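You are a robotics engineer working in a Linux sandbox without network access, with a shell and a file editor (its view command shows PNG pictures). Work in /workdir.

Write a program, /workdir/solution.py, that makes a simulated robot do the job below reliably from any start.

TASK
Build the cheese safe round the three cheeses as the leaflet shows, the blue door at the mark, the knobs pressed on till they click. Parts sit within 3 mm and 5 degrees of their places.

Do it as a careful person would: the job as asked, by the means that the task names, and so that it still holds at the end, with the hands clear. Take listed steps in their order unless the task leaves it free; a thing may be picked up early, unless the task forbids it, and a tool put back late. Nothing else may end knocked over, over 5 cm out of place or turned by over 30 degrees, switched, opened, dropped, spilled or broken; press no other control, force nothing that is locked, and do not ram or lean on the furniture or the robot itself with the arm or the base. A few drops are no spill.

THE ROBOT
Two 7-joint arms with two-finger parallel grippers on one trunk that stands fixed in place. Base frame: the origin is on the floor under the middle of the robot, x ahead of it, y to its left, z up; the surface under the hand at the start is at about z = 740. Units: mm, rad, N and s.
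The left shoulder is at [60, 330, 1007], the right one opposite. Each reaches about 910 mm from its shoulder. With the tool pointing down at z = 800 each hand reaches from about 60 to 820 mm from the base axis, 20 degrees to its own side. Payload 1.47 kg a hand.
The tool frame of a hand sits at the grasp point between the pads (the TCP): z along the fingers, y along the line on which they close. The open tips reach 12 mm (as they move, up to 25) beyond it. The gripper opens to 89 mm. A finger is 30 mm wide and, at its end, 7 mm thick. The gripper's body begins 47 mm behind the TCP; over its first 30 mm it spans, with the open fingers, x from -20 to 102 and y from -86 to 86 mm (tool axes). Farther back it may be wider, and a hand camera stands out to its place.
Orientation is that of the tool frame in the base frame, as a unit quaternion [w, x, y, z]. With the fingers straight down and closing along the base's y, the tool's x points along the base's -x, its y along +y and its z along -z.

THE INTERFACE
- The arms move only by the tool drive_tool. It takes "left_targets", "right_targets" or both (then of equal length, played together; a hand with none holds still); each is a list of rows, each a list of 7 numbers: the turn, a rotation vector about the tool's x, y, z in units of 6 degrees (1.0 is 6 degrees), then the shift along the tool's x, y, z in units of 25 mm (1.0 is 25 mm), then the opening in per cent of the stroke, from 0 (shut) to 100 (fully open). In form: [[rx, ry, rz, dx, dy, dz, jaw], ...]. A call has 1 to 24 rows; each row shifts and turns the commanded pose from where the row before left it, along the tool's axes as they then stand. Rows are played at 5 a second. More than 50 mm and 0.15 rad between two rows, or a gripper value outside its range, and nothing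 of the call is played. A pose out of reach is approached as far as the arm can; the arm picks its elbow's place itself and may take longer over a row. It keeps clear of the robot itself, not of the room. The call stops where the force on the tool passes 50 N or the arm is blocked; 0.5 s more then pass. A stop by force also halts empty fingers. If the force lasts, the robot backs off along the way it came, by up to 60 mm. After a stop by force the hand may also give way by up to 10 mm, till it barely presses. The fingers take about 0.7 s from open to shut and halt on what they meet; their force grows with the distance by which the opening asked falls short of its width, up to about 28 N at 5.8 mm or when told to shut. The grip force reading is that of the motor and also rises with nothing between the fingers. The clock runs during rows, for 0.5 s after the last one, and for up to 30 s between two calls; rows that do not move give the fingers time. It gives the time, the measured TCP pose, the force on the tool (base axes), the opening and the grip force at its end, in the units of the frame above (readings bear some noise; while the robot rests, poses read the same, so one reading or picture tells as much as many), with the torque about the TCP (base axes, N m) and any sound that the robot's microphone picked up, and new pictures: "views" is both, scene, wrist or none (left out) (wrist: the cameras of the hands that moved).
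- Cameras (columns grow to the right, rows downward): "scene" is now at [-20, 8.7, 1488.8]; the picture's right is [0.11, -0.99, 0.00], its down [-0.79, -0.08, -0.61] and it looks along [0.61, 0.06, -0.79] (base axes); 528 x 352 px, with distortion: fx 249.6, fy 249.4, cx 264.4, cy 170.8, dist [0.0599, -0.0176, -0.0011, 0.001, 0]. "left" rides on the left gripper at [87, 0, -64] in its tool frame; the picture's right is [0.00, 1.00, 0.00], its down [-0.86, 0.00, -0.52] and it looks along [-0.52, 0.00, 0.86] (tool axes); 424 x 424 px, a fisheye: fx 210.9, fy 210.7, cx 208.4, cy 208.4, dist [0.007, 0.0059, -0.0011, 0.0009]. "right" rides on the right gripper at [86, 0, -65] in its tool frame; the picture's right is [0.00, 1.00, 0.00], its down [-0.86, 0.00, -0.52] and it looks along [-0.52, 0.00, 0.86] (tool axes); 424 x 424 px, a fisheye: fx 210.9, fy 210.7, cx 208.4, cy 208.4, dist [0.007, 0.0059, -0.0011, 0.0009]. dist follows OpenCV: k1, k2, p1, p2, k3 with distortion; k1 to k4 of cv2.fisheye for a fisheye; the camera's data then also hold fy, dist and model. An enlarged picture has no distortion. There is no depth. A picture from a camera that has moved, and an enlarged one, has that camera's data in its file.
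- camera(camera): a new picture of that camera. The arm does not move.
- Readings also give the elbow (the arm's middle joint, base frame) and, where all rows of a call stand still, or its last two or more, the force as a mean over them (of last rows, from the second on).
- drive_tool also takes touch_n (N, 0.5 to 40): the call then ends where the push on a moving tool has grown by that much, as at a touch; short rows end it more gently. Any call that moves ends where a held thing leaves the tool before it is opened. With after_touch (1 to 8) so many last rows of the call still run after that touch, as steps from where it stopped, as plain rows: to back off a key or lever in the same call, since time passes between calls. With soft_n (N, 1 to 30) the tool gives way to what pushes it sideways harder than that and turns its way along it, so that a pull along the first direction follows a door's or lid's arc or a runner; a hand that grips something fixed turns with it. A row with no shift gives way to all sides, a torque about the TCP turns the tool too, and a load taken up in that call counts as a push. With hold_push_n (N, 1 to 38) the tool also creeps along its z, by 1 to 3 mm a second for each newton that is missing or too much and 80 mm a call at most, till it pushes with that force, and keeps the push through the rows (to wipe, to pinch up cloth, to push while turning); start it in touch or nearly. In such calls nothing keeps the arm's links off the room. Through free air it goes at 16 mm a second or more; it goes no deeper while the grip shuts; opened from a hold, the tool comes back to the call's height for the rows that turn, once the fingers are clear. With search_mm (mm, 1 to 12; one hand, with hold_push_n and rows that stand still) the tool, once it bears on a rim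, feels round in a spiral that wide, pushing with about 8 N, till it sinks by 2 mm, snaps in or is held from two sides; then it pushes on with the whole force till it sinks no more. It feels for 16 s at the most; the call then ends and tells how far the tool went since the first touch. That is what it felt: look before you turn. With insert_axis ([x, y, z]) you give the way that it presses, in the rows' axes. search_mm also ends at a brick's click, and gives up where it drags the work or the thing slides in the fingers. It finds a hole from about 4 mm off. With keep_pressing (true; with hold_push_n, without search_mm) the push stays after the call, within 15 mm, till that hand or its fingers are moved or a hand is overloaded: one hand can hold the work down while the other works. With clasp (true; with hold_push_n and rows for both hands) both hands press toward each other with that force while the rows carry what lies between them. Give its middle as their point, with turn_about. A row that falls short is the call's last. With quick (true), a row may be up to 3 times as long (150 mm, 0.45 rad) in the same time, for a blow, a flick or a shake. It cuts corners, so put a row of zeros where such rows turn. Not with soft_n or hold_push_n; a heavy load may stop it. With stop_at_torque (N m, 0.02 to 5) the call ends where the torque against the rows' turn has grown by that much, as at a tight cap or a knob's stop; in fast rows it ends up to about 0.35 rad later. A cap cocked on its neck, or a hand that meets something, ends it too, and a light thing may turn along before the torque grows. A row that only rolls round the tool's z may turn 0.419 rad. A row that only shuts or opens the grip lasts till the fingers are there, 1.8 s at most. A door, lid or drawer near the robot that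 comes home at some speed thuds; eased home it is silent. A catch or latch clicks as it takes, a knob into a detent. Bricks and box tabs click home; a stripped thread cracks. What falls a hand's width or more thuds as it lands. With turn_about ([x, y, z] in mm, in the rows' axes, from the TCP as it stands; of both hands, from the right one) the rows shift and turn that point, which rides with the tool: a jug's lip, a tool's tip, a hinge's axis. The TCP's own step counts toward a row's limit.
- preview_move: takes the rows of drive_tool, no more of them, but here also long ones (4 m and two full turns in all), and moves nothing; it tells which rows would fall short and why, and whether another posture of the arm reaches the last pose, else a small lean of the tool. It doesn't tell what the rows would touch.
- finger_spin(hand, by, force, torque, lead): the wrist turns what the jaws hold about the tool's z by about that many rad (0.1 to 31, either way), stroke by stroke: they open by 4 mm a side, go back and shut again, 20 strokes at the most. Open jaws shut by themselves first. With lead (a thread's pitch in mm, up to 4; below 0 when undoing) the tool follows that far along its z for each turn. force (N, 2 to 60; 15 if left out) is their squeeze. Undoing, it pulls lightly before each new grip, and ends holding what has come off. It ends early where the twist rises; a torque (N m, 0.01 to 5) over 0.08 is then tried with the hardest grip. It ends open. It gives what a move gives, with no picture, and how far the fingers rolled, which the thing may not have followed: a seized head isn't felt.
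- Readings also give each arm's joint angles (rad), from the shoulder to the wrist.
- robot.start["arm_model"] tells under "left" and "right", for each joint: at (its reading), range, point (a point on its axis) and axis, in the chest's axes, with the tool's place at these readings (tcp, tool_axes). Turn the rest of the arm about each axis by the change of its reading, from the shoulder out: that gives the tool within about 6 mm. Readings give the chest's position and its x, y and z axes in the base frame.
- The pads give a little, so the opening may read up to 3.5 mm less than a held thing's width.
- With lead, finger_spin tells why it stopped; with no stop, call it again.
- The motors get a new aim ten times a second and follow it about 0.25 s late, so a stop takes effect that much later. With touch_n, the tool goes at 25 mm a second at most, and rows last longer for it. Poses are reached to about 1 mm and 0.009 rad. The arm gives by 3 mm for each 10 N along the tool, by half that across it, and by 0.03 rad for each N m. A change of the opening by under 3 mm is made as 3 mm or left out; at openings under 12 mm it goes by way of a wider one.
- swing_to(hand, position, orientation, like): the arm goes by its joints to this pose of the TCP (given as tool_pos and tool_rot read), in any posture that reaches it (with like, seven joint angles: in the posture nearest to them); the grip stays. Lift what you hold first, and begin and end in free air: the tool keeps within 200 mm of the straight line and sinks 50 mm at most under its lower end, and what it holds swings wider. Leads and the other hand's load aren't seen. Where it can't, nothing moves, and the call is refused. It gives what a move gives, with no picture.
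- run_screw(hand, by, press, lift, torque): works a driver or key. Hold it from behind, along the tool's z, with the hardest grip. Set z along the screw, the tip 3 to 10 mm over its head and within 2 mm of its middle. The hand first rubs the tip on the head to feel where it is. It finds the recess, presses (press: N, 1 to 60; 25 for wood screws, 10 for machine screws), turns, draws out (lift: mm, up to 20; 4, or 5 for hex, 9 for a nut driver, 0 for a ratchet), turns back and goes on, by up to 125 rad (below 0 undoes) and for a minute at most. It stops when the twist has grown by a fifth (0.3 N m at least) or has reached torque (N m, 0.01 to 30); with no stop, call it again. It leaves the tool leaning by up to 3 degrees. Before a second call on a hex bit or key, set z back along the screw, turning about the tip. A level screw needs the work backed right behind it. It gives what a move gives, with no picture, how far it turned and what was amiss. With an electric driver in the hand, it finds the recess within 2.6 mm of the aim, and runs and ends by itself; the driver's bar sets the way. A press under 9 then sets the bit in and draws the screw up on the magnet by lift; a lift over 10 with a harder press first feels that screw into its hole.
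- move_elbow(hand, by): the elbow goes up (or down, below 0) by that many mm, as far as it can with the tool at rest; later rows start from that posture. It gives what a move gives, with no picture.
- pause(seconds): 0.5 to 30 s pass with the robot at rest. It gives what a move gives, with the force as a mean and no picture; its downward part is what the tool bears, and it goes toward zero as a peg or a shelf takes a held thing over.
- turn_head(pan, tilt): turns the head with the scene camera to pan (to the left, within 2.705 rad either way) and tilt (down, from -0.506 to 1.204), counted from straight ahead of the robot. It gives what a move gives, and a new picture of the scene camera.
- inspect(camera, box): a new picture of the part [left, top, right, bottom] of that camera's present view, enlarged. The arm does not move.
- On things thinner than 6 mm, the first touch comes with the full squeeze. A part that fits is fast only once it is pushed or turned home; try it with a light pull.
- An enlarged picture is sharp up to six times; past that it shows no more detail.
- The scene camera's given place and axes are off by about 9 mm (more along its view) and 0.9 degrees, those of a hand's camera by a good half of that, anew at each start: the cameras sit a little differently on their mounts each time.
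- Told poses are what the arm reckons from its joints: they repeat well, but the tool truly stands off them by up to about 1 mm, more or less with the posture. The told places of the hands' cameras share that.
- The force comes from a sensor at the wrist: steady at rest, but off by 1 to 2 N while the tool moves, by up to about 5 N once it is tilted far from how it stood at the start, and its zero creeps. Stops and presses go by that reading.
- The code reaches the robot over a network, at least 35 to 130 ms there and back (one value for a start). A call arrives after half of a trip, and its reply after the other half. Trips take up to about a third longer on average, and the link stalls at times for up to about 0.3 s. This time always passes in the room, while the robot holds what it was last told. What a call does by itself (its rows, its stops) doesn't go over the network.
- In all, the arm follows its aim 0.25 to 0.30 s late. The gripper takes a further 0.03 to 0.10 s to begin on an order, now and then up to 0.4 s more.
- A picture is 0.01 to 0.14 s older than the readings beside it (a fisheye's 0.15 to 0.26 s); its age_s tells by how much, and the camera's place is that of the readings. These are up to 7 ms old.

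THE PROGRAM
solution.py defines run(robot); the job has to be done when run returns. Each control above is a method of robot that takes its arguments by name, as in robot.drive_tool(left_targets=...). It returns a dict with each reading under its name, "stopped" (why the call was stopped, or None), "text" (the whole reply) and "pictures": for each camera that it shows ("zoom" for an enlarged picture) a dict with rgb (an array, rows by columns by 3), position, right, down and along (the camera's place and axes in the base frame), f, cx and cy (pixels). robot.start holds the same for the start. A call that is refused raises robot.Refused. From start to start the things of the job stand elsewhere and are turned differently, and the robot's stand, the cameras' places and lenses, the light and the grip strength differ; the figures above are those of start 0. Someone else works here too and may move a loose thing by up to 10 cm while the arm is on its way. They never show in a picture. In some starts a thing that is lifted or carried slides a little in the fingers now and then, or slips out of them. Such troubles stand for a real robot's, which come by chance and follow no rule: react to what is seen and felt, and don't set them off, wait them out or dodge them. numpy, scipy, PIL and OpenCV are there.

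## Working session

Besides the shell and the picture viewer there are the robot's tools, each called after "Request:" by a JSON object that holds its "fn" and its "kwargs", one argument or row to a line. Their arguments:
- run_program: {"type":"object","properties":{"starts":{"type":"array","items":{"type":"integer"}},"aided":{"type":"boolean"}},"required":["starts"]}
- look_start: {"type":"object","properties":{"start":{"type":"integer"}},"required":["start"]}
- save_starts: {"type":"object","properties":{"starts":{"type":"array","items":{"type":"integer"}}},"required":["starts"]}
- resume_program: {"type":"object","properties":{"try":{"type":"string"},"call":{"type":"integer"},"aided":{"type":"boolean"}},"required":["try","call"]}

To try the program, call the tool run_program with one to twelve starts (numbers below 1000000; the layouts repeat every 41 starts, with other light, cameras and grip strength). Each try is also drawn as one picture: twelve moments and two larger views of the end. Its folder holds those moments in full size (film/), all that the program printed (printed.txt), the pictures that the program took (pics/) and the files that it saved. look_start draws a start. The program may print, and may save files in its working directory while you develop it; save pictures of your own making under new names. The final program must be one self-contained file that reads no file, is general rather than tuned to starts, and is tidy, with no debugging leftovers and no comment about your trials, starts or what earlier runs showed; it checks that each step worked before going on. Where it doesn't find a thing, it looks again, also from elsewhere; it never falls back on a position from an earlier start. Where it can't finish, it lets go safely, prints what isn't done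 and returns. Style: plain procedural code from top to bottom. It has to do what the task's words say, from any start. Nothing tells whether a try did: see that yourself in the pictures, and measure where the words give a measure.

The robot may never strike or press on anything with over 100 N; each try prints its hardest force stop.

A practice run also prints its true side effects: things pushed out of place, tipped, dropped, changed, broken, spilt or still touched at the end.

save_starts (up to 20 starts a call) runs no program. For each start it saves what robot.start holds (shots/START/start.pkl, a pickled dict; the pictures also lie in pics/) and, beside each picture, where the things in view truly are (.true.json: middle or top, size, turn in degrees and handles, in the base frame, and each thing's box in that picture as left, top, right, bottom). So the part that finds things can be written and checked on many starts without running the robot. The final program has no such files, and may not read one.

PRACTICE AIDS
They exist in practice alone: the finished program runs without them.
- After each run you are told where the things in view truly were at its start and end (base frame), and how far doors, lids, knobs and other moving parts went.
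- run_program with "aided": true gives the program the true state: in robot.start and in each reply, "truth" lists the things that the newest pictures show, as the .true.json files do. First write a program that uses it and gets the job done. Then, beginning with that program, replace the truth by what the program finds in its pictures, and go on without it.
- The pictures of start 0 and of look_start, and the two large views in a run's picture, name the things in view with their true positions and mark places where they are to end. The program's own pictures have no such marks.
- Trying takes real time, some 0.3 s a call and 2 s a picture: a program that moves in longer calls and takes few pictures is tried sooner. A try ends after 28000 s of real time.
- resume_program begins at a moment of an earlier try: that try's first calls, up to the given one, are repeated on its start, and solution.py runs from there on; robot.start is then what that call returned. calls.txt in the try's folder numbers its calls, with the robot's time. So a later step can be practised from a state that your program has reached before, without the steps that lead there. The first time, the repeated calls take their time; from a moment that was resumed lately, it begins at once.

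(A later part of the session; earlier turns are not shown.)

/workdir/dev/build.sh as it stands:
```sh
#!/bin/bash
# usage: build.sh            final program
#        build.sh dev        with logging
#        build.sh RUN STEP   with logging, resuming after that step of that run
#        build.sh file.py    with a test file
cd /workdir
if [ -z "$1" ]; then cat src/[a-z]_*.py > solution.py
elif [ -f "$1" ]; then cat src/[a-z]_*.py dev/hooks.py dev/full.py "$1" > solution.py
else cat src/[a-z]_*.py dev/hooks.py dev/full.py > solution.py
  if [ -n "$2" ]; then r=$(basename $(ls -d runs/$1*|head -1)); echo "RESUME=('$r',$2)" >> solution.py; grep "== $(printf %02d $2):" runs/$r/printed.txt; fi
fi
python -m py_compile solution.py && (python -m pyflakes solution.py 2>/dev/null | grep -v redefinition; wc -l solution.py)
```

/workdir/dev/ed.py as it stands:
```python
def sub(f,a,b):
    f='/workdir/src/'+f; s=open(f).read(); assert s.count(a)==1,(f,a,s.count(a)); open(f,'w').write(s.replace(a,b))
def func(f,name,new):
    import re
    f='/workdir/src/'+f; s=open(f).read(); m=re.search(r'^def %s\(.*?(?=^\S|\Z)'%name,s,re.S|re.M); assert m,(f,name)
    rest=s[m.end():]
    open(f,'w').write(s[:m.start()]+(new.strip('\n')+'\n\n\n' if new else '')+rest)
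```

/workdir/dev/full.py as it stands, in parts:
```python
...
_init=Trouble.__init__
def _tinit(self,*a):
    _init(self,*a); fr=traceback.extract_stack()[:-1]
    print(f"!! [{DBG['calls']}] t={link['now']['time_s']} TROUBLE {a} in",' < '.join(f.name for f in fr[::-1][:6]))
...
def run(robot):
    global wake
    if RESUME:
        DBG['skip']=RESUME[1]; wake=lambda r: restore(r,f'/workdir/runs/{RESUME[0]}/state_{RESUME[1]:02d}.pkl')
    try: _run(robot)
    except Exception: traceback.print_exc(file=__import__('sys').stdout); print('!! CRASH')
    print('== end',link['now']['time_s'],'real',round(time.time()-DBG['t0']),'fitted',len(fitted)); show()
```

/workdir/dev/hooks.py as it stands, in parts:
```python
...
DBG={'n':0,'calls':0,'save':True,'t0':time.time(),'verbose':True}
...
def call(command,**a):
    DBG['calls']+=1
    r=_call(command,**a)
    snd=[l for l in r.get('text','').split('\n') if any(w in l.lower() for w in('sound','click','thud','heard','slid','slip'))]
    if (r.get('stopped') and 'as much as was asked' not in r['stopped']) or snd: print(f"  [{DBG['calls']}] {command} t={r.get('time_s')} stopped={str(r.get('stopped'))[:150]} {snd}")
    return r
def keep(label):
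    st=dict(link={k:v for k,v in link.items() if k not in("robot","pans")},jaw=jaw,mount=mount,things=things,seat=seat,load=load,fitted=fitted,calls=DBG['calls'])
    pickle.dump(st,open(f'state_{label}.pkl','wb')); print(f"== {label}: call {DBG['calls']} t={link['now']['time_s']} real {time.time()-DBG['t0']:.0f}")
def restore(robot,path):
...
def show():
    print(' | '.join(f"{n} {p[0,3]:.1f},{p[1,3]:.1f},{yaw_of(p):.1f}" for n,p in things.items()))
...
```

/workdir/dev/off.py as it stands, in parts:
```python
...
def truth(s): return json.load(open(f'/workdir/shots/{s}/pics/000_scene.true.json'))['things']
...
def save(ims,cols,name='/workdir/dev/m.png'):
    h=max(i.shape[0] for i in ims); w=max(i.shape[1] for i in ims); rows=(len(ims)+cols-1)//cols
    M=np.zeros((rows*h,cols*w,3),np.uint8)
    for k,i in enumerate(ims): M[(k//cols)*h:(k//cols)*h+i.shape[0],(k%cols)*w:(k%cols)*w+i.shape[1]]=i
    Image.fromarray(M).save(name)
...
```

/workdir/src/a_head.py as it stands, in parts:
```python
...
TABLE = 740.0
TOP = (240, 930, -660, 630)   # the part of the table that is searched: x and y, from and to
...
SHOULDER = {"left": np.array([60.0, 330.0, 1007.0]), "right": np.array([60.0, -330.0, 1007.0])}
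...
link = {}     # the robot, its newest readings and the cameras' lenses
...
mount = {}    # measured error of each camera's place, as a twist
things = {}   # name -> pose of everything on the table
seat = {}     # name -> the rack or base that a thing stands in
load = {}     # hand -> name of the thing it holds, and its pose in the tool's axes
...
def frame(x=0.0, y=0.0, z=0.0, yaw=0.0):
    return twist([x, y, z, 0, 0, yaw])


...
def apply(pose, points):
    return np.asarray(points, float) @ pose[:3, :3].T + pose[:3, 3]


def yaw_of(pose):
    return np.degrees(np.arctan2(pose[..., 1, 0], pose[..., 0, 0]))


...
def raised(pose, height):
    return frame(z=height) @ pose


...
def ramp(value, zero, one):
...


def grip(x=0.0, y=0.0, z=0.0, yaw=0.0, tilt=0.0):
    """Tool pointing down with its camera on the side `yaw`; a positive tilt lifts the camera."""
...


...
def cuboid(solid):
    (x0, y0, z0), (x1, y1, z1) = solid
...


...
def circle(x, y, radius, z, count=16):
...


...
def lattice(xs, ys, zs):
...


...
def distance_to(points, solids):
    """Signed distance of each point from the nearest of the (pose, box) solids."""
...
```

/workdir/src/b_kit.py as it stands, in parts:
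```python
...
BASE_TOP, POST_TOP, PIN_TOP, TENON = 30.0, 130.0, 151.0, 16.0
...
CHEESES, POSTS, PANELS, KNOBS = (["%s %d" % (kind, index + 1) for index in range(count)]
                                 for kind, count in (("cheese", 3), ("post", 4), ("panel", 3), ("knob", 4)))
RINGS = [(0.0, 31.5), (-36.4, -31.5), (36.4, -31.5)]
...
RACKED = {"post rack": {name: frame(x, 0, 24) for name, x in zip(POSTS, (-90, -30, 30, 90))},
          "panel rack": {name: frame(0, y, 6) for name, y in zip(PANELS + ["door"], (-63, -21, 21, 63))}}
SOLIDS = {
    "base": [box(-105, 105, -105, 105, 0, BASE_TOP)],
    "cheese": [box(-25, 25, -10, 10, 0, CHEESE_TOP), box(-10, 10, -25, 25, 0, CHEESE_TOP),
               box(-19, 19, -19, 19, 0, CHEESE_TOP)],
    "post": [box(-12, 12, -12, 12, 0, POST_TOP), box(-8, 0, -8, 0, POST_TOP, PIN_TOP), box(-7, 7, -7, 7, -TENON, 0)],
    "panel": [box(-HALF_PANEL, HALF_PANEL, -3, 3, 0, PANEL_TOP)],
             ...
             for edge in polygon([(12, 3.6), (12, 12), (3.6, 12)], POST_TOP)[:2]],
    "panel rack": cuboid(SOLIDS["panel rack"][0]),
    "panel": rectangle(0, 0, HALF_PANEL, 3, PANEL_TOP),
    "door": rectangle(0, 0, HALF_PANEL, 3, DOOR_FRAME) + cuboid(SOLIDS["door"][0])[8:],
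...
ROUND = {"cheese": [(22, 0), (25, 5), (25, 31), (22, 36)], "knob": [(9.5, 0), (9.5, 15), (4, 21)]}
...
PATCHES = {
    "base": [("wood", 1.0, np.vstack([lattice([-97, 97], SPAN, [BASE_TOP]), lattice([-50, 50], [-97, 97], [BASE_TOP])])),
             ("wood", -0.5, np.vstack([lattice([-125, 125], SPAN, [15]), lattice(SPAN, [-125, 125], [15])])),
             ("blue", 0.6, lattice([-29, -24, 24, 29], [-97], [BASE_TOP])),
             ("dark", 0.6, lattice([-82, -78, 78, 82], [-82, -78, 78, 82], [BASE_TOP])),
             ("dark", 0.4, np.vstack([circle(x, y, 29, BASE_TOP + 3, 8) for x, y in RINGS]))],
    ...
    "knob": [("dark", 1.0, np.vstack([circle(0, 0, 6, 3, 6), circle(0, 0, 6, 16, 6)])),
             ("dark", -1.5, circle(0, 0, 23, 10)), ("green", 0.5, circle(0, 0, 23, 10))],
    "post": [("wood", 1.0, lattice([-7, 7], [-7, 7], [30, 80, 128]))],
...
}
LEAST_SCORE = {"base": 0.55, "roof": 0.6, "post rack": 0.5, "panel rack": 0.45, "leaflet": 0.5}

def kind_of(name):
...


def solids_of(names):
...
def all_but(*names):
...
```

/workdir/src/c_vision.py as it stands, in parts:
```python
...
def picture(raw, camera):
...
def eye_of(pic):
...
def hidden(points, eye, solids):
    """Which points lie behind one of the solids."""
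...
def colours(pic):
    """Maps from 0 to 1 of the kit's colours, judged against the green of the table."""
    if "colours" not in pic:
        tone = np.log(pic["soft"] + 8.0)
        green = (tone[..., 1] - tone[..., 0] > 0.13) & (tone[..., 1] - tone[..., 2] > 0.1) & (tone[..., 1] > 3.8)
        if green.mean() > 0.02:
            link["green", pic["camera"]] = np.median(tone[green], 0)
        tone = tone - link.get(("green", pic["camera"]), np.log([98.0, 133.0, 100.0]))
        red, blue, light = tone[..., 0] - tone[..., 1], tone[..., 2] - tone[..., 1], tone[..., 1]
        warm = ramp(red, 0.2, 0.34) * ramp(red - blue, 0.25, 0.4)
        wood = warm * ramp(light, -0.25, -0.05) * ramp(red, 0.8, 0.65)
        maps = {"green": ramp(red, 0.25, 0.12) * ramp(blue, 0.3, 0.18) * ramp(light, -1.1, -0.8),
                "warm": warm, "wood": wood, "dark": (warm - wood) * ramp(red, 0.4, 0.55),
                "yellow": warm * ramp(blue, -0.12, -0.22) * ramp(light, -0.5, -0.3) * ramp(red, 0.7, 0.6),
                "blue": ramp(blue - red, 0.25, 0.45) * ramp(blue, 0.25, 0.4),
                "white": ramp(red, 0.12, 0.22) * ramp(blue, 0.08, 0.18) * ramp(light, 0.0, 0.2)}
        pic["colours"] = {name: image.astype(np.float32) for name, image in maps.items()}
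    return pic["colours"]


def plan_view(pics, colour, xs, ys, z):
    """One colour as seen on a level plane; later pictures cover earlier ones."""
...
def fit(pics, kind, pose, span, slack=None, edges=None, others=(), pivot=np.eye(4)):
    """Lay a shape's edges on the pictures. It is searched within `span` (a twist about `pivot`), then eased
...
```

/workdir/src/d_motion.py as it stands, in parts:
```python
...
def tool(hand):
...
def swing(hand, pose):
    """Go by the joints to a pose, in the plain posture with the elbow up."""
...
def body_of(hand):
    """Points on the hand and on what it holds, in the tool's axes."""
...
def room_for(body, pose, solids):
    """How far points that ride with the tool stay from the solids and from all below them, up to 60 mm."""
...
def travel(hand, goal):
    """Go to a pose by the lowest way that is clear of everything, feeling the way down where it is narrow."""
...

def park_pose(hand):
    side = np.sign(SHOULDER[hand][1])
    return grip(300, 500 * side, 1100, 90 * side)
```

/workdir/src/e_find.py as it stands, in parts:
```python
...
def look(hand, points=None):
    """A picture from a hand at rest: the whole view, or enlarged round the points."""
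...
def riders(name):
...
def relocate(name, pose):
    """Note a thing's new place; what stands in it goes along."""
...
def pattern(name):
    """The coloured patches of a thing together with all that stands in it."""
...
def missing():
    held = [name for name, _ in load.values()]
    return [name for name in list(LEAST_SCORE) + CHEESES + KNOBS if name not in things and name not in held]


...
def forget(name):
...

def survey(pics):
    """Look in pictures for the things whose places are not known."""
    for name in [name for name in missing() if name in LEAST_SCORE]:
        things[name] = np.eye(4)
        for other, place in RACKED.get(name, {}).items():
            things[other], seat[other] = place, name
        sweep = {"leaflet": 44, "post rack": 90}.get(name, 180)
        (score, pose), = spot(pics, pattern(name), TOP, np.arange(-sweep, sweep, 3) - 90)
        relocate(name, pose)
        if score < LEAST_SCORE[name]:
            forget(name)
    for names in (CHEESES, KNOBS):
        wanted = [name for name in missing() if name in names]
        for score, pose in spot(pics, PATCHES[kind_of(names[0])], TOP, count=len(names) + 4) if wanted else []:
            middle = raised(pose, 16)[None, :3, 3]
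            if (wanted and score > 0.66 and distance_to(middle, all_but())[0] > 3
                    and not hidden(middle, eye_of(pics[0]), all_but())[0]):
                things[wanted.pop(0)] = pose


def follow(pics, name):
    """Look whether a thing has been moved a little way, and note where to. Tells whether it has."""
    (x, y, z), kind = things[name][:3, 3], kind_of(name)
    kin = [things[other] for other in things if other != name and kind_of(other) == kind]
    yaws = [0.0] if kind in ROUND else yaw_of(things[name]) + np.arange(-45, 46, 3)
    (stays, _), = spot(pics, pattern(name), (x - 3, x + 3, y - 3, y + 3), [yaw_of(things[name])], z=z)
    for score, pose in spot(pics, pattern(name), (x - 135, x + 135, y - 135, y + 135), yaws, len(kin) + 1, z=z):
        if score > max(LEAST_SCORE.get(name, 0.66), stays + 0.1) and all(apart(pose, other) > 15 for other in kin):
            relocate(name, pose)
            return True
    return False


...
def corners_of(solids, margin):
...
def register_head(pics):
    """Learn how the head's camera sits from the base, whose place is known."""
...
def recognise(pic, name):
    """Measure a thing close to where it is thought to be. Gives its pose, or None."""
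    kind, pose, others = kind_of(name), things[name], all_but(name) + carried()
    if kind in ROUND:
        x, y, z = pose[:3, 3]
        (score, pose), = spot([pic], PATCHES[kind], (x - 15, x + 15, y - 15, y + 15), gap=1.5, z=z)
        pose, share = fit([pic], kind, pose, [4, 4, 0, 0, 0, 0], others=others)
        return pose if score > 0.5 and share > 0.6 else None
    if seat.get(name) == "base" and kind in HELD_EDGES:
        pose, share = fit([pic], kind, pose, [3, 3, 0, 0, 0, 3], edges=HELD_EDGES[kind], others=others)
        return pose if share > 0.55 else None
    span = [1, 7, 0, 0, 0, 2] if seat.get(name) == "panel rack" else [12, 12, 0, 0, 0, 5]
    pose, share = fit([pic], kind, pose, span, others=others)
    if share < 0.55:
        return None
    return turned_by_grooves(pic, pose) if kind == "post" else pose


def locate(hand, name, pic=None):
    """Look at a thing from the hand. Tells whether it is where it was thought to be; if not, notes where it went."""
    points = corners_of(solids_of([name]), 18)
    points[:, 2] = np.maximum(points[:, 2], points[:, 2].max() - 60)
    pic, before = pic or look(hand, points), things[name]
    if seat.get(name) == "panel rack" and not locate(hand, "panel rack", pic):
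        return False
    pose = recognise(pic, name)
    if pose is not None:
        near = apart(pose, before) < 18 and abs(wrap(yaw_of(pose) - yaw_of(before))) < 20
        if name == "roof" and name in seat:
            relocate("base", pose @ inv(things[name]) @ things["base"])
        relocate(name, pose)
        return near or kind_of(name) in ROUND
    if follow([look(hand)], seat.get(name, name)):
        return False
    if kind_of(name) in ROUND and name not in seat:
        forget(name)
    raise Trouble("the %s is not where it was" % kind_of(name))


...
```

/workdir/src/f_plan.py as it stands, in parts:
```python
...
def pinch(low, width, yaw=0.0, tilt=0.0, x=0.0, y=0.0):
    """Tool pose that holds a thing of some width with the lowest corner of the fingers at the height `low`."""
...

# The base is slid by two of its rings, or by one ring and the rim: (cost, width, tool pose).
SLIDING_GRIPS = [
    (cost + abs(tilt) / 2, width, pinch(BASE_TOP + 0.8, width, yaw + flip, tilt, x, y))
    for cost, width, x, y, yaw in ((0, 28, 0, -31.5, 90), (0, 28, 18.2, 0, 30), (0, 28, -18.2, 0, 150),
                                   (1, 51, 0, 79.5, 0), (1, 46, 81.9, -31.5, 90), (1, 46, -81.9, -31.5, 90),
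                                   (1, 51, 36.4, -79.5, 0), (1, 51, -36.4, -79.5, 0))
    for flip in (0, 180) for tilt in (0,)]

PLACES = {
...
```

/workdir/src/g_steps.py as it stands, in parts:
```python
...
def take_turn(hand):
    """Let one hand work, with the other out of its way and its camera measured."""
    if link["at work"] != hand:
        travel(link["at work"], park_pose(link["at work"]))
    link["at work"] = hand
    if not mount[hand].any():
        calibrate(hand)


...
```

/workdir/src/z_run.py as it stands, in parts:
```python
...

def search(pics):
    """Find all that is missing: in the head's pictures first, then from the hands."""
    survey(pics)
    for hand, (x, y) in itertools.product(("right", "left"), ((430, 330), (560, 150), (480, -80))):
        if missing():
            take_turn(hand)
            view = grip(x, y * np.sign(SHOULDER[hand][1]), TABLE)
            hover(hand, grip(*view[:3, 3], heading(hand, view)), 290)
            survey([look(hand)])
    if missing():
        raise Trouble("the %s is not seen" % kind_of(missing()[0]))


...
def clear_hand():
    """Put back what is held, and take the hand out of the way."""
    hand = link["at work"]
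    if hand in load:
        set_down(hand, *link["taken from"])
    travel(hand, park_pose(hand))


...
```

```bash
cd /workdir && python - <<'EOF'
import pickle,numpy as np
s=pickle.load(open('shots/0/start.pkl','rb'))
for h in('left','right'): print(h,s['arm_model'][h]['range'])
EOF
cat > /tmp/e4.py <<'EOF'
exec(open('/workdir/dev/ed.py').read())
# posture
sub('d_motion.py','''def park_pose(hand):
    side = np.sign(SHOULDER[hand][1])
    return grip(300, 500 * side, 1100, 90 * side)
''','''def park_pose(hand):
    side = np.sign(SHOULDER[hand][1])
    return grip(300, 500 * side, 1100, 90 * side)


def twisted(hand):
    """Whether the arm has wound itself far from the plain posture."""
    return abs(link["now"][hand + "_joint angles"][2]) > 1.4


def park(hand):
    """Take the hand out of the way, and unwind the arm there."""
    try:
        travel(hand, park_pose(hand))
    except Trouble:
        if room_for(body_of(hand), raised(tool(hand), -50), all_but()) < 30:
            raise
    swing(hand, park_pose(hand))
''')
sub('g_steps.py','''    if link["at work"] != hand:
        travel(link["at work"], park_pose(link["at work"]))
''','''    if link["at work"] != hand or twisted(hand):
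        park(link["at work"])
''')
sub('z_run.py','''    travel(hand, park_pose(hand))
''','''    park(hand)
''')
# spotting next to known things
func('c_vision.py','spot','''
def spot(pics, patches, area, yaws=(0.0,), count=1, gap=3.0, z=TABLE, known=()):
    """The best places (score, pose) within an area for a pattern of coloured patches, clear of the known solids.
    A patch with a weight below zero counts against a place, except where a known solid is seen."""
    pad = int(max(np.abs(points[:, :2]).sum(1).max() for _, _, points in patches) / gap) + 2
    xs, ys = (np.arange(low - pad * gap, high + (pad + 1) * gap, gap) for low, high in (area[:2], area[2:]))
    rows, columns, grid = len(xs) - 2 * pad, len(ys) - 2 * pad, lattice(xs, ys, [z])
    layers, padded = {}, [(pose, solid + [[-4], [4]]) for pose, solid in known]
    for colour, against, height in {(colour, weight < 0, up) for colour, weight, points in patches for up in points[:, 2]}:
        layer = plan_view(pics, colour, xs, ys, z + height)
        if against:
            layer[hidden(grid + [0, 0, height], eye_of(pics[0]), padded).reshape(layer.shape)] = 0.0
        layers[colour, against, height] = layer
    best, best_yaw = np.full((rows, columns), -9.0), np.zeros((rows, columns))
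    for yaw in yaws:
        score = np.zeros((rows, columns), np.float32)
        for colour, weight, points in patches:
            cells = np.rint(apply(frame(yaw=yaw), points)[:, :2] / gap).astype(int) + pad
            for (i, j), height in zip(cells, points[:, 2]):
                score += layers[colour, weight < 0, height][i:i + rows, j:j + columns] * np.float32(weight / len(points))
        score = cv2.GaussianBlur(score, (0, 0), 0.7)
        best_yaw[score > best] = yaw
        best = np.maximum(best, score)
    best /= sum(weight for _, weight, _ in patches if weight > 0)
    size = min(np.linalg.norm(points[:, :2], axis=1).max() for _, _, points in patches)
    middles = grid + [0, 0, min(2 * size, 30)]
    barred = (distance_to(middles, known) < min(size, 15)) | hidden(middles, eye_of(pics[0]), known)
    best[barred.reshape(len(xs), len(ys))[pad:-pad, pad:-pad]] = -9.0
    found = []
    for _ in range(count):
        i, j = np.unravel_index(best.argmax(), best.shape)
        found.append((float(best[i, j]), frame(xs[i + pad], ys[j + pad], z, best_yaw[i, j])))
        best[np.hypot(*np.ogrid[-i:rows - i, -j:columns - j]) * gap < 1.5 * size + 8] = -9.0
    return found
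''')
sub('c_vision.py','''        maps = {"green": ramp(red, 0.25, 0.12) * ramp(blue, 0.3, 0.18) * ramp(light, -1.1, -0.8),
                "warm": warm,''','''        green = ramp(red, 0.25, 0.12) * ramp(blue, 0.3, 0.18) * ramp(light, -1.1, -0.8)
        maps = {"green": green, "covered": 1 - green, "warm": warm,''')
sub('b_kit.py','''("green", 0.5, circle(0, 0, 23, 10))]''','''("covered", -0.5, circle(0, 0, 23, 10))]''')
sub('b_kit.py','''"leaflet": 0.5}''','''"leaflet": 0.5, "cheese": 0.66, "knob": 0.5}
LARGE = ["base", "roof", "post rack", "panel rack", "leaflet"]''')
sub('b_kit.py','''    "panel rack": cuboid(SOLIDS["panel rack"][0]),
''','''    "post rack": cuboid(SOLIDS["post rack"][0]),
    "panel rack": cuboid(SOLIDS["panel rack"][0]),
''')
sub('e_find.py','list(LEAST_SCORE) + CHEESES','LARGE + CHEESES')
func('e_find.py','survey','''
def survey(pics):
    """Look in pictures for the things whose places are not known."""
    for name in [name for name in missing() if name in LARGE]:
        things[name] = np.eye(4)
        for other, place in RACKED.get(name, {}).items():
            things[other], seat[other] = place, name
        sweep = {"leaflet": 44, "post rack": 90}.get(name, 180)
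        (score, pose), = spot(pics, pattern(name), TOP, np.arange(-sweep, sweep, 3) - 90)
        relocate(name, pose)
        if score < LEAST_SCORE[name]:
            forget(name)
    for kind in ROUND:
        wanted = [name for name in missing() if kind_of(name) == kind]
        if wanted:
            found = spot(pics, PATCHES[kind], TOP, count=len(wanted), known=all_but())
            things.update({name: pose for name, (score, pose) in zip(wanted, found) if score > LEAST_SCORE[kind]})


def refine(pics, name):
    """Better the place of a large thing by its edges in the head's enlarged pictures."""
    pose, share = fit(pics[1:], name, things[name], [16, 16, 0, 0, 0, 5], others=all_but(name))
    if share > 0.5:
        relocate(name, pose)
''')
func('e_find.py','follow','''
def follow(pics, name):
    """Look whether a thing has been moved a little way, and note where to. Tells whether it has."""
    (x, y, z), yaw, known = things[name][:3, 3], yaw_of(things[name]), all_but(name, *riders(name))
    yaws = [yaw] if kind_of(name) in ROUND else yaw + np.arange(-45, 46, 3)
    (stays, _), = spot(pics, pattern(name), (x - 3, x + 3, y - 3, y + 3), [yaw], z=z, known=known)
    (score, pose), = spot(pics, pattern(name), (x - 135, x + 135, y - 135, y + 135), yaws, z=z, known=known)
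    if score < max(LEAST_SCORE[kind_of(name)], stays + 0.1):
        return False
    relocate(name, pose)
    return True
''')
sub('e_find.py','''gap=1.5, z=z)
        pose, share = fit([pic], kind, pose, [4, 4, 0, 0, 0, 0], others=others)
        return pose if score > 0.5 and share > 0.6 else None''','''gap=1.5, z=z, known=others)
        pose, share = fit([pic], kind, pose, [4, 4, 0, 0, 0, 0], others=others)
        return pose if score > 0.7 * LEAST_SCORE[kind] and share > 0.6 else None''')
sub('e_find.py','''    span = [1, 7, 0, 0, 0, 2] if seat.get(name) == "panel rack" else [12, 12, 0, 0, 0, 5]
    pose, share = fit([pic], kind, pose, span, others=others)
    if share < 0.55:
''','''    span = {"panel rack": [1, 7, 0, 0, 0, 2], "post rack": [4, 4, 0, 0, 0, 2]}.get(seat.get(name), [15, 15, 0, 0, 0, 5])
    pose, share = fit([pic], kind, pose, span, others=others)
    if share < (0.4 if kind == "post" else 0.55):
''')
sub('e_find.py','''    points = corners_of(solids_of([name]), 18)
    points[:, 2] = np.maximum(points[:, 2], points[:, 2].max() - 60)
    pic, before = pic or look(hand, points), things[name]
    if seat.get(name) == "panel rack" and not locate(hand, "panel rack", pic):
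        return False
''','''    if seat.get(name) in RACKED and not locate(hand, seat[name]):
        return False
    points = corners_of(solids_of([name]), 18)
    points[:, 2] = np.maximum(points[:, 2], points[:, 2].max() - 60)
    pic, before = pic or look(hand, points), things[name]
''')
sub('z_run.py','''    search(pics)


def place_base''','''    search(pics)
    for name in ("roof", *RACKED):
        refine(pics, name)


def place_base''')
sub('f_plan.py','''# The base is slid by two of its rings, or by one ring and the rim: (cost, width, tool pose).
SLIDING_GRIPS = [
    (cost + abs(tilt) / 2, width, pinch(BASE_TOP + 0.8, width, yaw + flip, tilt, x, y))
    for cost, width, x, y, yaw in ((0, 28, 0, -31.5, 90), (0, 28, 18.2, 0, 30), (0, 28, -18.2, 0, 150),
                                   (1, 51, 0, 79.5, 0), (1, 46, 81.9, -31.5, 90), (1, 46, -81.9, -31.5, 90),
                                   (1, 51, 36.4, -79.5, 0), (1, 51, -36.4, -79.5, 0))
    for flip in (0, 180) for tilt in (0,)]
''','''# The base is slid by the walls of two rings, or by the wall of one: (cost, width, tool pose).
SLIDING_GRIPS = [(0, 27, pinch(BASE_TOP + 0.8, 27, yaw + flip, 0, x, y))
                 for x, y, yaw in ((0, -31.5, 90), (18.2, 0, 30), (-18.2, 0, 150)) for flip in (0, 180)] + [
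    (2, 7, frame(x, y, 0, outward + turn) @ pinch(BASE_TOP + 0.8, 7, flip, 0, 0, 27.5))
    for (x, y), outward in zip(RINGS, (0, 120, -120)) for turn in (-80, -40, 0, 40, 80) for flip in (0, 180)]
''')
EOF
python /tmp/e4.py
cat > dev/t2.py <<'EOF'
exec(open('/workdir/dev/off.py').read())
link['now']={}
_spot=spot
def spot(*a,**k):
    if k.get('known'):
        k2=dict(k); k2['count']=k['count']+1; r=_spot(*a,**k2); print('   scores',np.round([s for s,_ in r],2),end=''); return r[:-1]
    return _spot(*a,**k)
for s in (map(int,sys.argv[1:]) if sys.argv[1:] else range(12)):
    things.clear(); seat.clear(); mount['scene']=np.zeros(6)
    pics=[picture(p,'scene') for p in pickle.load(open(f'runs/009_start{s}/survey.pkl','rb'))]
    T=truth(s)
    things['base']=[frame(*x['centre'][:2],740,x['yaw']) for x in T if 'base' in x['name']][0]; register_head(pics); t=time.time(); survey(pics); t=time.time()-t
    tr={'post rack':np.mean([x['centre'][:2] for x in T if 'grooved' in x['name']],0),'roof':[x['centre'][:2] for x in T if 'roof' in x['name']][0]}
    g=[x['centre'][:2] for x in T if 'gauze' in x['name']]; tr['panel rack']=np.array(g[2])-(np.array(g[2])-g[0])/4
    print('\n',s,missing(),f'{t:.1f}s',end=' ')
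    for n in tr:
        a=things[n][:2,3]-tr[n]; refine(pics,n); print(n,np.round(a),np.round(things[n][:2,3]-tr[n]),end=' | ')
    print('small err',[round(min(np.linalg.norm(things[n][:2,3]-x['centre'][:2]) for n in CHEESES+KNOBS if n in things)) for x in T if 'round cheese' in x['name'] or 'knob' in x['name']])
EOF
python dev/t2.py
```

```text
left [[-3.05433, 3.05433], [-2.02458, 2.05949], [-3.05433, 3.05433], [-0.05236, 3.15905], [-3.05433, 3.05433], [-1.65806, 3.10669], [-3.05433, 3.05433]]
right [[-3.05433, 3.05433], [-2.02458, 2.05949], [-3.05433, 3.05433], [-0.05236, 3.15905], [-3.05433, 3.05433], [-1.65806, 3.10669], [-3.05433, 3.05433]]
   scores [0.94 0.94 0.94 0.6 ]   scores [0.83 0.83 0.83 0.82 0.65]
 0 [] 5.5s post rack [0. 3.] [ 0. -0.] | roof [ 1. -1.] [ 1. -1.] | panel rack [-3. -1.] [0. 0.] | small err [1, 1, 2, 1, 2, 2]
   scores [0.94 0.94 0.93 0.73]   scores [0.87 0.86 0.85 0.84 0.79]
 1 [] 5.3s post rack [-2.  2.] [-0.  0.] | roof [3. 0.] [2. 0.] | panel rack [-4. -1.] [-1. -0.] | small err [2, 2, 3, 1, 1, 1]
   scores [0.91 0.91 0.91 0.66]   scores [0.84 0.83 0.82 0.81 0.77]
 2 [] 5.0s post rack [2. 5.] [0. 1.] | roof [-2.  3.] [-1. -0.] | panel rack [-5. -4.] [0. 0.] | small err [1, 3, 0, 1, 1, 1]
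   scores [0.95 0.93 0.9  0.76]   scores [0.85 0.83 0.82 0.81 0.77]
 3 [] 4.8s post rack [-5.  1.] [-2. -1.] | roof [-2. -1.] [ 1. -0.] | panel rack [-5. -3.] [-2. -0.] | small err [3, 2, 2, 4, 2, 2]
   scores [0.95 0.93 0.91 0.68]   scores [0.84 0.83 0.83 0.83 0.69]
 4 [] 4.9s post rack [-0.  2.] [-1. -1.] | roof [ 4. -1.] [ 1. -0.] | panel rack [-5. -2.] [-1.  0.] | small err [1, 1, 2, 1, 1, 1]
   scores [0.97 0.97 0.96 0.58]   scores [0.85 0.84 0.83 0.83 0.71]
 5 [] 4.9s post rack [-1.  1.] [-1.  0.] | roof [1. 1.] [ 0. -0.] | panel rack [0. 2.] [-5. 14.] | small err [0, 1, 1, 1, 0, 1]
   scores [0.91 0.91 0.91 0.68]   scores [0.82 0.82 0.82 0.81 0.63]
 6 [] 4.8s post rack [-1. -1.] [-1. -0.] | roof [-1.  2.] [1. 1.] | panel rack [3. 1.] [-1.  0.] | small err [1, 2, 1, 1, 1, 1]
   scores [0.97 0.95 0.87 0.71]   scores [0.84 0.83 0.82 0.82 0.75]
 7 [] 4.9s post rack [-0.  4.] [-1.  0.] | roof [ 0. -1.] [ 0. -0.] | panel rack [-5. -3.] [-1. -0.] | small err [1, 2, 1, 1, 2, 2]
   scores [0.98 0.97 0.88 0.74]   scores [0.87 0.85 0.85 0.84 0.84]
 8 [] 5.0s post rack [-4.  2.] [-0.  1.] | roof [ 0. -2.] [-1.  0.] | panel rack [-2.  1.] [-0.  1.] | small err [1, 2, 1, 73, 2, 0]
   scores [0.98 0.96 0.89 0.68]   scores [0.88 0.82 0.82 0.81 0.8 ]
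 9 [] 5.0s post rack [-2.  4.] [1. 1.] | roof [ 0. -1.] [-1.  0.] | panel rack [1. 2.] [1. 1.] | small err [4, 1, 2, 1, 1, 1]
   scores [0.97 0.96 0.93 0.78]   scores [0.85 0.84 0.84 0.82 0.56]
 10 [] 5.2s post rack [-1.  2.] [-0. -0.] | roof [-1.  2.] [ 1. -0.] | panel rack [-6. -1.] [-1. -0.] | small err [1, 1, 4, 0, 1, 1]
   scores [0.98 0.97 0.97 0.7 ]   scores [0.85 0.84 0.83 0.83 0.56]
 11 [] 5.3s post rack [-1.  1.] [-2. -1.] | roof [ 2. -3.] [ 2. -1.] | panel rack [-5. -0.] [-1.  0.] | small err [1, 2, 1, 1, 2, 2]
```

```bash
cd /workdir && cat > /tmp/e5.py <<'EOF'
exec(open('/workdir/dev/ed.py').read())
sub('c_vision.py','''    layers, padded = {}, [(pose, solid + [[-4], [4]]) for pose, solid in known]
''','''    layers, padded, eye = {}, [(pose, solid + [[-4], [4]]) for pose, solid in known], eye_of(pics[0])
''')
sub('c_vision.py','''        layer = plan_view(pics, colour, xs, ys, z + height)
        if against:
            layer[hidden(grid + [0, 0, height], eye_of(pics[0]), padded).reshape(layer.shape)] = 0.0
''','''        layer, rays = plan_view(pics, colour, xs, ys, z + height), grid + [0, 0, height] - eye[:3, 3]
        ends = eye[:3, 3] + rays * (z + 5 - eye[2, 3]) / rays[:, 2:]
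        layer[hidden(ends, eye, padded).reshape(layer.shape)] = 0.0 if against else 0.4
''')
sub('c_vision.py','''    middles = grid + [0, 0, min(2 * size, 30)]
    barred = (distance_to(middles, known) < min(size, 15)) | hidden(middles, eye_of(pics[0]), known)
    best[barred.reshape(len(xs), len(ys))[pad:-pad, pad:-pad]] = -9.0
''','')
sub('c_vision.py','''    """The best places (score, pose) within an area for a pattern of coloured patches, clear of the known solids.
    A patch with a weight below zero counts against a place, except where a known solid is seen."""''','''    """The best places (score, pose) within an area for a pattern of coloured patches. A patch with a weight
    below zero counts against a place. Where one of the known solids is seen, the pictures tell nothing."""''')
sub('e_find.py','[16, 16, 0, 0, 0, 5], others=all_but(name))','[9, 9, 0, 0, 0, 4], others=all_but(name))')
EOF
python /tmp/e5.py; python - <<'EOF'
s=open('/workdir/dev/t2.py').read()
s=s.replace("f'runs/009_start{s}/survey.pkl'","(glob.glob(f'runs/024_start{s}/survey009.pkl')+[f'runs/009_start{s}/survey.pkl'])[0]")
open('/workdir/dev/t2.py','w').write(s)
EOF
python dev/t2.py
```

```text
   scores [0.91 0.9  0.88 0.42]   scores [0.83 0.82 0.81 0.81 0.42]
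 0 [] 6.0s post rack [-8.  0.] [ 0. -0.] | roof [ 1. -1.] [ 1. -1.] | panel rack [-0. -1.] [0. 0.] | small err [1, 1, 2, 1, 2, 2]
   scores [0.94 0.94 0.93 0.4 ]   scores [0.87 0.86 0.85 0.84 0.4 ]
 1 [] 5.7s post rack [-2.  2.] [-0.  0.] | roof [3. 0.] [2. 0.] | panel rack [-4. -1.] [-1. -0.] | small err [2, 2, 3, 1, 1, 1]
   scores [0.91 0.91 0.91 0.41]   scores [0.84 0.83 0.82 0.81 0.4 ]
 2 [] 6.0s post rack [2. 5.] [0. 1.] | roof [-2.  3.] [-1. -0.] | panel rack [-5. -4.] [0. 0.] | small err [1, 3, 0, 1, 1, 1]
   scores [0.95 0.93 0.9  0.41]   scores [0.85 0.83 0.82 0.81 0.4 ]
 3 [] 6.5s post rack [-5.  1.] [-2. -1.] | roof [-2. -1.] [ 1. -0.] | panel rack [-5. -3.] [-2. -0.] | small err [3, 2, 2, 4, 2, 2]
   scores [0.91 0.88 0.88 0.42]   scores [0.84 0.82 0.82 0.82 0.4 ]
 4 [] 6.5s post rack [-10.  -1.] [-1. -1.] | roof [ 1. -1.] [ 2. -0.] | panel rack [-11.  -4.] [-1.  0.] | small err [1, 1, 2, 1, 1, 2]
   scores [0.97 0.97 0.96 0.44]   scores [0.85 0.84 0.83 0.83 0.4 ]
 5 [] 6.4s post rack [-1.  1.] [-1.  0.] | roof [1. 1.] [ 0. -0.] | panel rack [0. 2.] [-1.  0.] | small err [0, 1, 1, 1, 0, 1]
   scores [0.91 0.91 0.91 0.4 ]   scores [0.82 0.82 0.82 0.81 0.4 ]
 6 [] 6.6s post rack [-1. -1.] [-1. -0.] | roof [-1.  2.] [1. 1.] | panel rack [3. 1.] [-1.  0.] | small err [1, 2, 1, 1, 1, 1]
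   scores [0.97 0.95 0.95 0.42]   scores [0.84 0.83 0.82 0.82 0.4 ]
 7 [] 6.7s post rack [-0.  4.] [-1.  0.] | roof [ 0. -1.] [ 0. -0.] | panel rack [-5. -3.] [-1. -0.] | small err [1, 2, 1, 1, 2, 2]
   scores [0.98 0.97 0.97 0.41]   scores [0.85 0.85 0.84 0.84 0.4 ]
 8 [] 6.3s post rack [-4.  2.] [-0.  1.] | roof [ 0. -2.] [-1.  0.] | panel rack [-2.  1.] [-0.  1.] | small err [1, 1, 1, 2, 2, 0]
   scores [0.98 0.96 0.89 0.48]   scores [0.82 0.82 0.81 0.8  0.41]
 9 [] 6.6s post rack [-2.  4.] [1. 1.] | roof [ 0. -1.] [-1.  0.] | panel rack [1. 2.] [1. 1.] | small err [4, 1, 2, 1, 1, 1]
   scores [0.97 0.96 0.93 0.4 ]   scores [0.85 0.84 0.84 0.82 0.4 ]
 10 [] 6.4s post rack [-1.  2.] [-0. -0.] | roof [-1.  2.] [ 1. -0.] | panel rack [-6. -1.] [-1. -0.] | small err [1, 1, 4, 0, 1, 1]
   scores [0.98 0.97 0.97 0.41]   scores [0.85 0.84 0.83 0.83 0.4 ]
 11 [] 6.5s post rack [-1.  1.] [-2. -1.] | roof [ 2. -3.] [ 2. -1.] | panel rack [-5. -0.] [-1.  0.] | small err [1, 2, 1, 1, 2, 2]
```

```bash
cd /workdir && cat > dev/t3.py <<'EOF'
exec(open('/workdir/dev/off.py').read())
link['now']={}
ims=[]
for f in ('runs/024_start4/survey009.pkl','runs/009_start4/survey.pkl'):
    pics=[picture(p,'scene') for p in pickle.load(open(f,'rb'))]
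    for k in (3,6):
        p=pics[k]; c=colours(p); ims+= [np.asarray(p['rgb']),(np.dstack([c['dark'],c['wood'],c['blue']])*255).astype(np.uint8)]
    print(len(pics),pics[0]['along'])
save([cv2.resize(i,None,fx=.75,fy=.75) for i in ims],4)
EOF
python dev/t3.py
```

```text
7 [ 0.66 -0.   -0.75]
7 [ 0.66 -0.   -0.75]
```

View /workdir/dev/m.png

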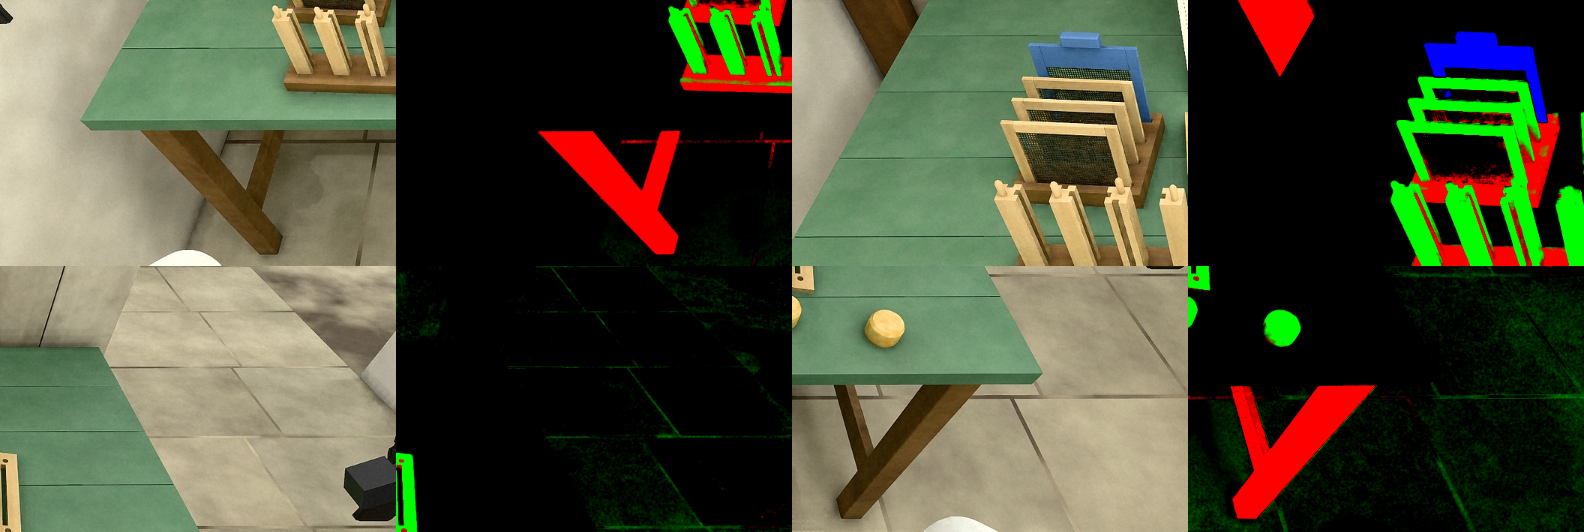

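```bash
cd /workdir && cat > /tmp/e6.py <<'EOF'
exec(open('/workdir/dev/ed.py').read())
sub('e_find.py','''    pose, share = fit(pics[1:], name, things[name], [9, 9, 0, 0, 0, 4], others=all_but(name))
''','''    pose, share = max((fit(pics[1:], name, things[name], [span, span, 0, 0, 0, 4], others=all_but(name))
                       for span in (8, 16)), key=lambda option: option[1])
''')
EOF
python /tmp/e6.py; python dev/t2.py 4 5 | grep rack; python - <<'EOF'
s=open('/workdir/dev/hooks.py').read()
s=s.replace("""real {time.time()-DBG['t0']:.0f}")""","""real {time.time()-DBG['t0']:.0f} q {np.array(link['now'][link['at work']+'_joint angles'])[:3]}")""")
s=s.replace("for w in('sound','click','thud','heard','slid','slip')","for w in('sound','click','thud','heard','slid','slip','out of reach')")
open('/workdir/dev/hooks.py','w').write(s)
s=open('/workdir/dev/full.py').read()
s=s.replace("    print('== end',link['now']['time_s'],'real',round(time.time()-DBG['t0']),'fitted',len(fitted)); show()","    show(); print(('.'*99+'\\n')*30+'== end',link['now']['time_s'],'real',round(time.time()-DBG['t0']),'fitted',len(fitted),'troubles',DBG.get('tr'))")
s=s.replace("    _init(self,*a); fr=","    DBG.setdefault('tr',[]).append((DBG['calls'],a[0][:50])); _init(self,*a); fr=")
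open('/workdir/dev/full.py','w').write(s)
EOF
dev/build.sh dev
```

```text
 4 [] 6.3s post rack [-10.  -1.] [-1. -1.] | roof [ 1. -1.] [ 2. -0.] | panel rack [-11.  -4.] [-1.  0.] | small err [1, 1, 2, 1, 1, 2]
 5 [] 5.7s post rack [-1.  1.] [-1.  0.] | roof [1. 1.] [ 0. -0.] | panel rack [0. 2.] [-1.  0.] | small err [0, 1, 1, 1, 0, 1]
1612 solution.py
```

Request:
{"fn": "run_program", "kwargs": {
  "starts": [4,0]
}}

```text
start 4: the program ran to its end; ended at 696 s after 542 calls; force stops 1, the hardest at 50 N; side effects: none; picture: runs/026_start4/film.png
truly, at the start (base frame, mm): cheese safe base middle [710.0, 60.0, 757.0], turned -82.0 degrees; small round cheese middle [536.0, -163.0, 758.0], turned 112.0 degrees; small round cheese middle [550.0, -266.0, 758.0], turned 65.0 degrees; small round cheese middle [518.0, -412.0, 758.0], turned 3.0 degrees; grooved post middle [532.0, 328.0, 831.0], turned -92.0 degrees; grooved post middle [530.0, 268.0, 831.0], turned -92.0 degrees; grooved post middle [527.0, 208.0, 831.0], turned 88.0 degrees; grooved post middle [525.0, 148.0, 831.0], turned -2.0 degrees; gauze panel middle [662.0, 306.0, 810.0], turned -94.0 degrees; gauze panel middle [704.0, 303.0, 810.0], turned -94.0 degrees; gauze panel middle [746.0, 300.0, 810.0], turned -94.0 degrees; sliding door panel middle [790.0, 297.0, 829.0], turned -94.0 degrees; cheese safe roof middle [722.0, -242.0, 757.0], turned -10.0 degrees; post knob middle [507.0, 28.0, 750.0], turned 169.0 degrees; post knob middle [553.0, 42.0, 750.0], turned 58.0 degrees; post knob middle [518.0, -35.0, 750.0], turned 143.0 degrees
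truly, at the end (base frame, mm): cheese safe base middle [569.0, 1.0, 757.0], turned -179.0 degrees; small round cheese middle [571.0, -29.0, 788.0], turned 114.0 degrees; small round cheese middle [605.0, 35.0, 788.0], turned 67.0 degrees; small round cheese middle [534.0, 31.0, 788.0], turned -70.0 degrees; grooved post middle [648.0, 83.0, 837.0], turned -178.0 degrees; grooved post middle [488.0, 79.0, 837.0], turned -88.0 degrees; grooved post middle [491.0, -80.0, 837.0], turned 1.0 degrees; grooved post middle [652.0, -77.0, 837.0], turned 91.0 degrees; gauze panel middle [650.0, 3.0, 834.0], turned -89.0 degrees; gauze panel middle [704.0, 303.0, 810.0], turned -94.0 degrees; gauze panel middle [746.0, 300.0, 810.0], turned -94.0 degrees; sliding door panel middle [790.0, 297.0, 829.0], turned -94.0 degrees; cheese safe roof middle [722.0, -242.0, 757.0], turned -10.0 degrees; post knob middle [612.0, -417.0, 750.0], turned 168.0 degrees; post knob middle [661.0, -476.0, 750.0], turned 58.0 degrees; post knob middle [505.0, -331.0, 750.0], turned 143.0 degrees

...................................................................................................
...................................................................................................
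...................................................................................................
...................................................................................................
...................................................................................................
...................................................................................................
...................................................................................................
...................................................................................................
...................................................................................................
...................................................................................................
...................................................................................................
...................................................................................................
...................................................................................................
...................................................................................................
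...................................................................................................
...................................................................................................
...................................................................................................
...................................................................................................
...................................................................................................
...................................................................................................
...................................................................................................
...................................................................................................
== end 695.7 real 910 fitted 8 troubles [(320, 'the panel does not stay in place'), (364, 'the panel does not stay in place'), (408, 'the panel does not stay in place'), (452, 'the panel does not stay in place'), (496, 'the panel does not stay in place'), (540, 'the panel does not stay in place')]

start 0: the program ran to its end; ended at 698 s after 532 calls; force stops 0; side effects: none; picture: runs/026_start0/film.png
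truly, at the start (base frame, mm): cheese safe base middle [722.0, -12.0, 757.0], turned 105.0 degrees; small round cheese middle [464.0, -150.0, 758.0], turned 167.0 degrees; small round cheese middle [502.0, -291.0, 758.0], turned -84.0 degrees; small round cheese middle [472.0, -370.0, 758.0], turned -168.0 degrees; grooved post middle [523.0, 276.0, 831.0], turned -91.0 degrees; grooved post middle [522.0, 216.0, 831.0], turned -91.0 degrees; grooved post middle [521.0, 156.0, 831.0], turned 89.0 degrees; grooved post middle [520.0, 96.0, 831.0], turned -1.0 degrees; gauze panel middle [688.0, 324.0, 810.0], turned -127.0 degrees; gauze panel middle [722.0, 299.0, 810.0], turned -127.0 degrees; gauze panel middle [755.0, 273.0, 810.0], turned -127.0 degrees; sliding door panel middle [790.0, 247.0, 829.0], turned -127.0 degrees; cheese safe roof middle [755.0, -371.0, 757.0], turned -164.0 degrees; post knob middle [538.0, -17.0, 750.0], turned 158.0 degrees; post knob middle [433.0, 140.0, 750.0], turned 163.0 degrees; post knob middle [539.0, -70.0, 750.0], turned 62.0 degrees
truly, at the end (base frame, mm): cheese safe base middle [532.0, -68.0, 757.0], turned 89.0 degrees; small round cheese middle [565.0, -31.0, 788.0], turned 136.0 degrees; small round cheese middle [563.0, -105.0, 788.0], turned -85.0 degrees; small round cheese middle [502.0, -67.0, 788.0], turned 163.0 degrees; grooved post middle [614.0, 10.0, 837.0], turned 179.0 degrees; grooved post middle [451.0, -146.0, 837.0], turned 0.0 degrees; grooved post middle [454.0, 14.0, 837.0], turned -91.0 degrees; grooved post middle [610.0, -149.0, 837.0], turned 89.0 degrees; gauze panel middle [531.0, -147.0, 834.0], turned 179.0 degrees; gauze panel middle [722.0, 299.0, 810.0], turned -127.0 degrees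; gauze panel middle [755.0, 273.0, 810.0], turned -127.0 degrees; sliding door panel middle [788.0, 248.0, 829.0], turned -127.0 degrees; cheese safe roof middle [755.0, -371.0, 757.0], turned -164.0 degrees; post knob middle [517.0, -451.0, 750.0], turned 128.0 degrees; post knob middle [433.0, 140.0, 750.0], turned 163.0 degrees; post knob middle [481.0, -512.0, 750.0], turned 61.0 degrees

...................................................................................................
...................................................................................................
...................................................................................................
...................................................................................................
...................................................................................................
...................................................................................................
...................................................................................................
...................................................................................................
...................................................................................................
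...................................................................................................
...................................................................................................
...................................................................................................
...................................................................................................
...................................................................................................
...................................................................................................
...................................................................................................
...................................................................................................
...................................................................................................
...................................................................................................
...................................................................................................
...................................................................................................
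...................................................................................................
== end 698.3 real 914 fitted 8 troubles [(310, 'the panel does not stay in place'), (354, 'the panel does not stay in place'), (398, 'the panel does not stay in place'), (442, 'the panel does not stay in place'), (486, 'the panel does not stay in place'), (530, 'the panel does not stay in place')]
```

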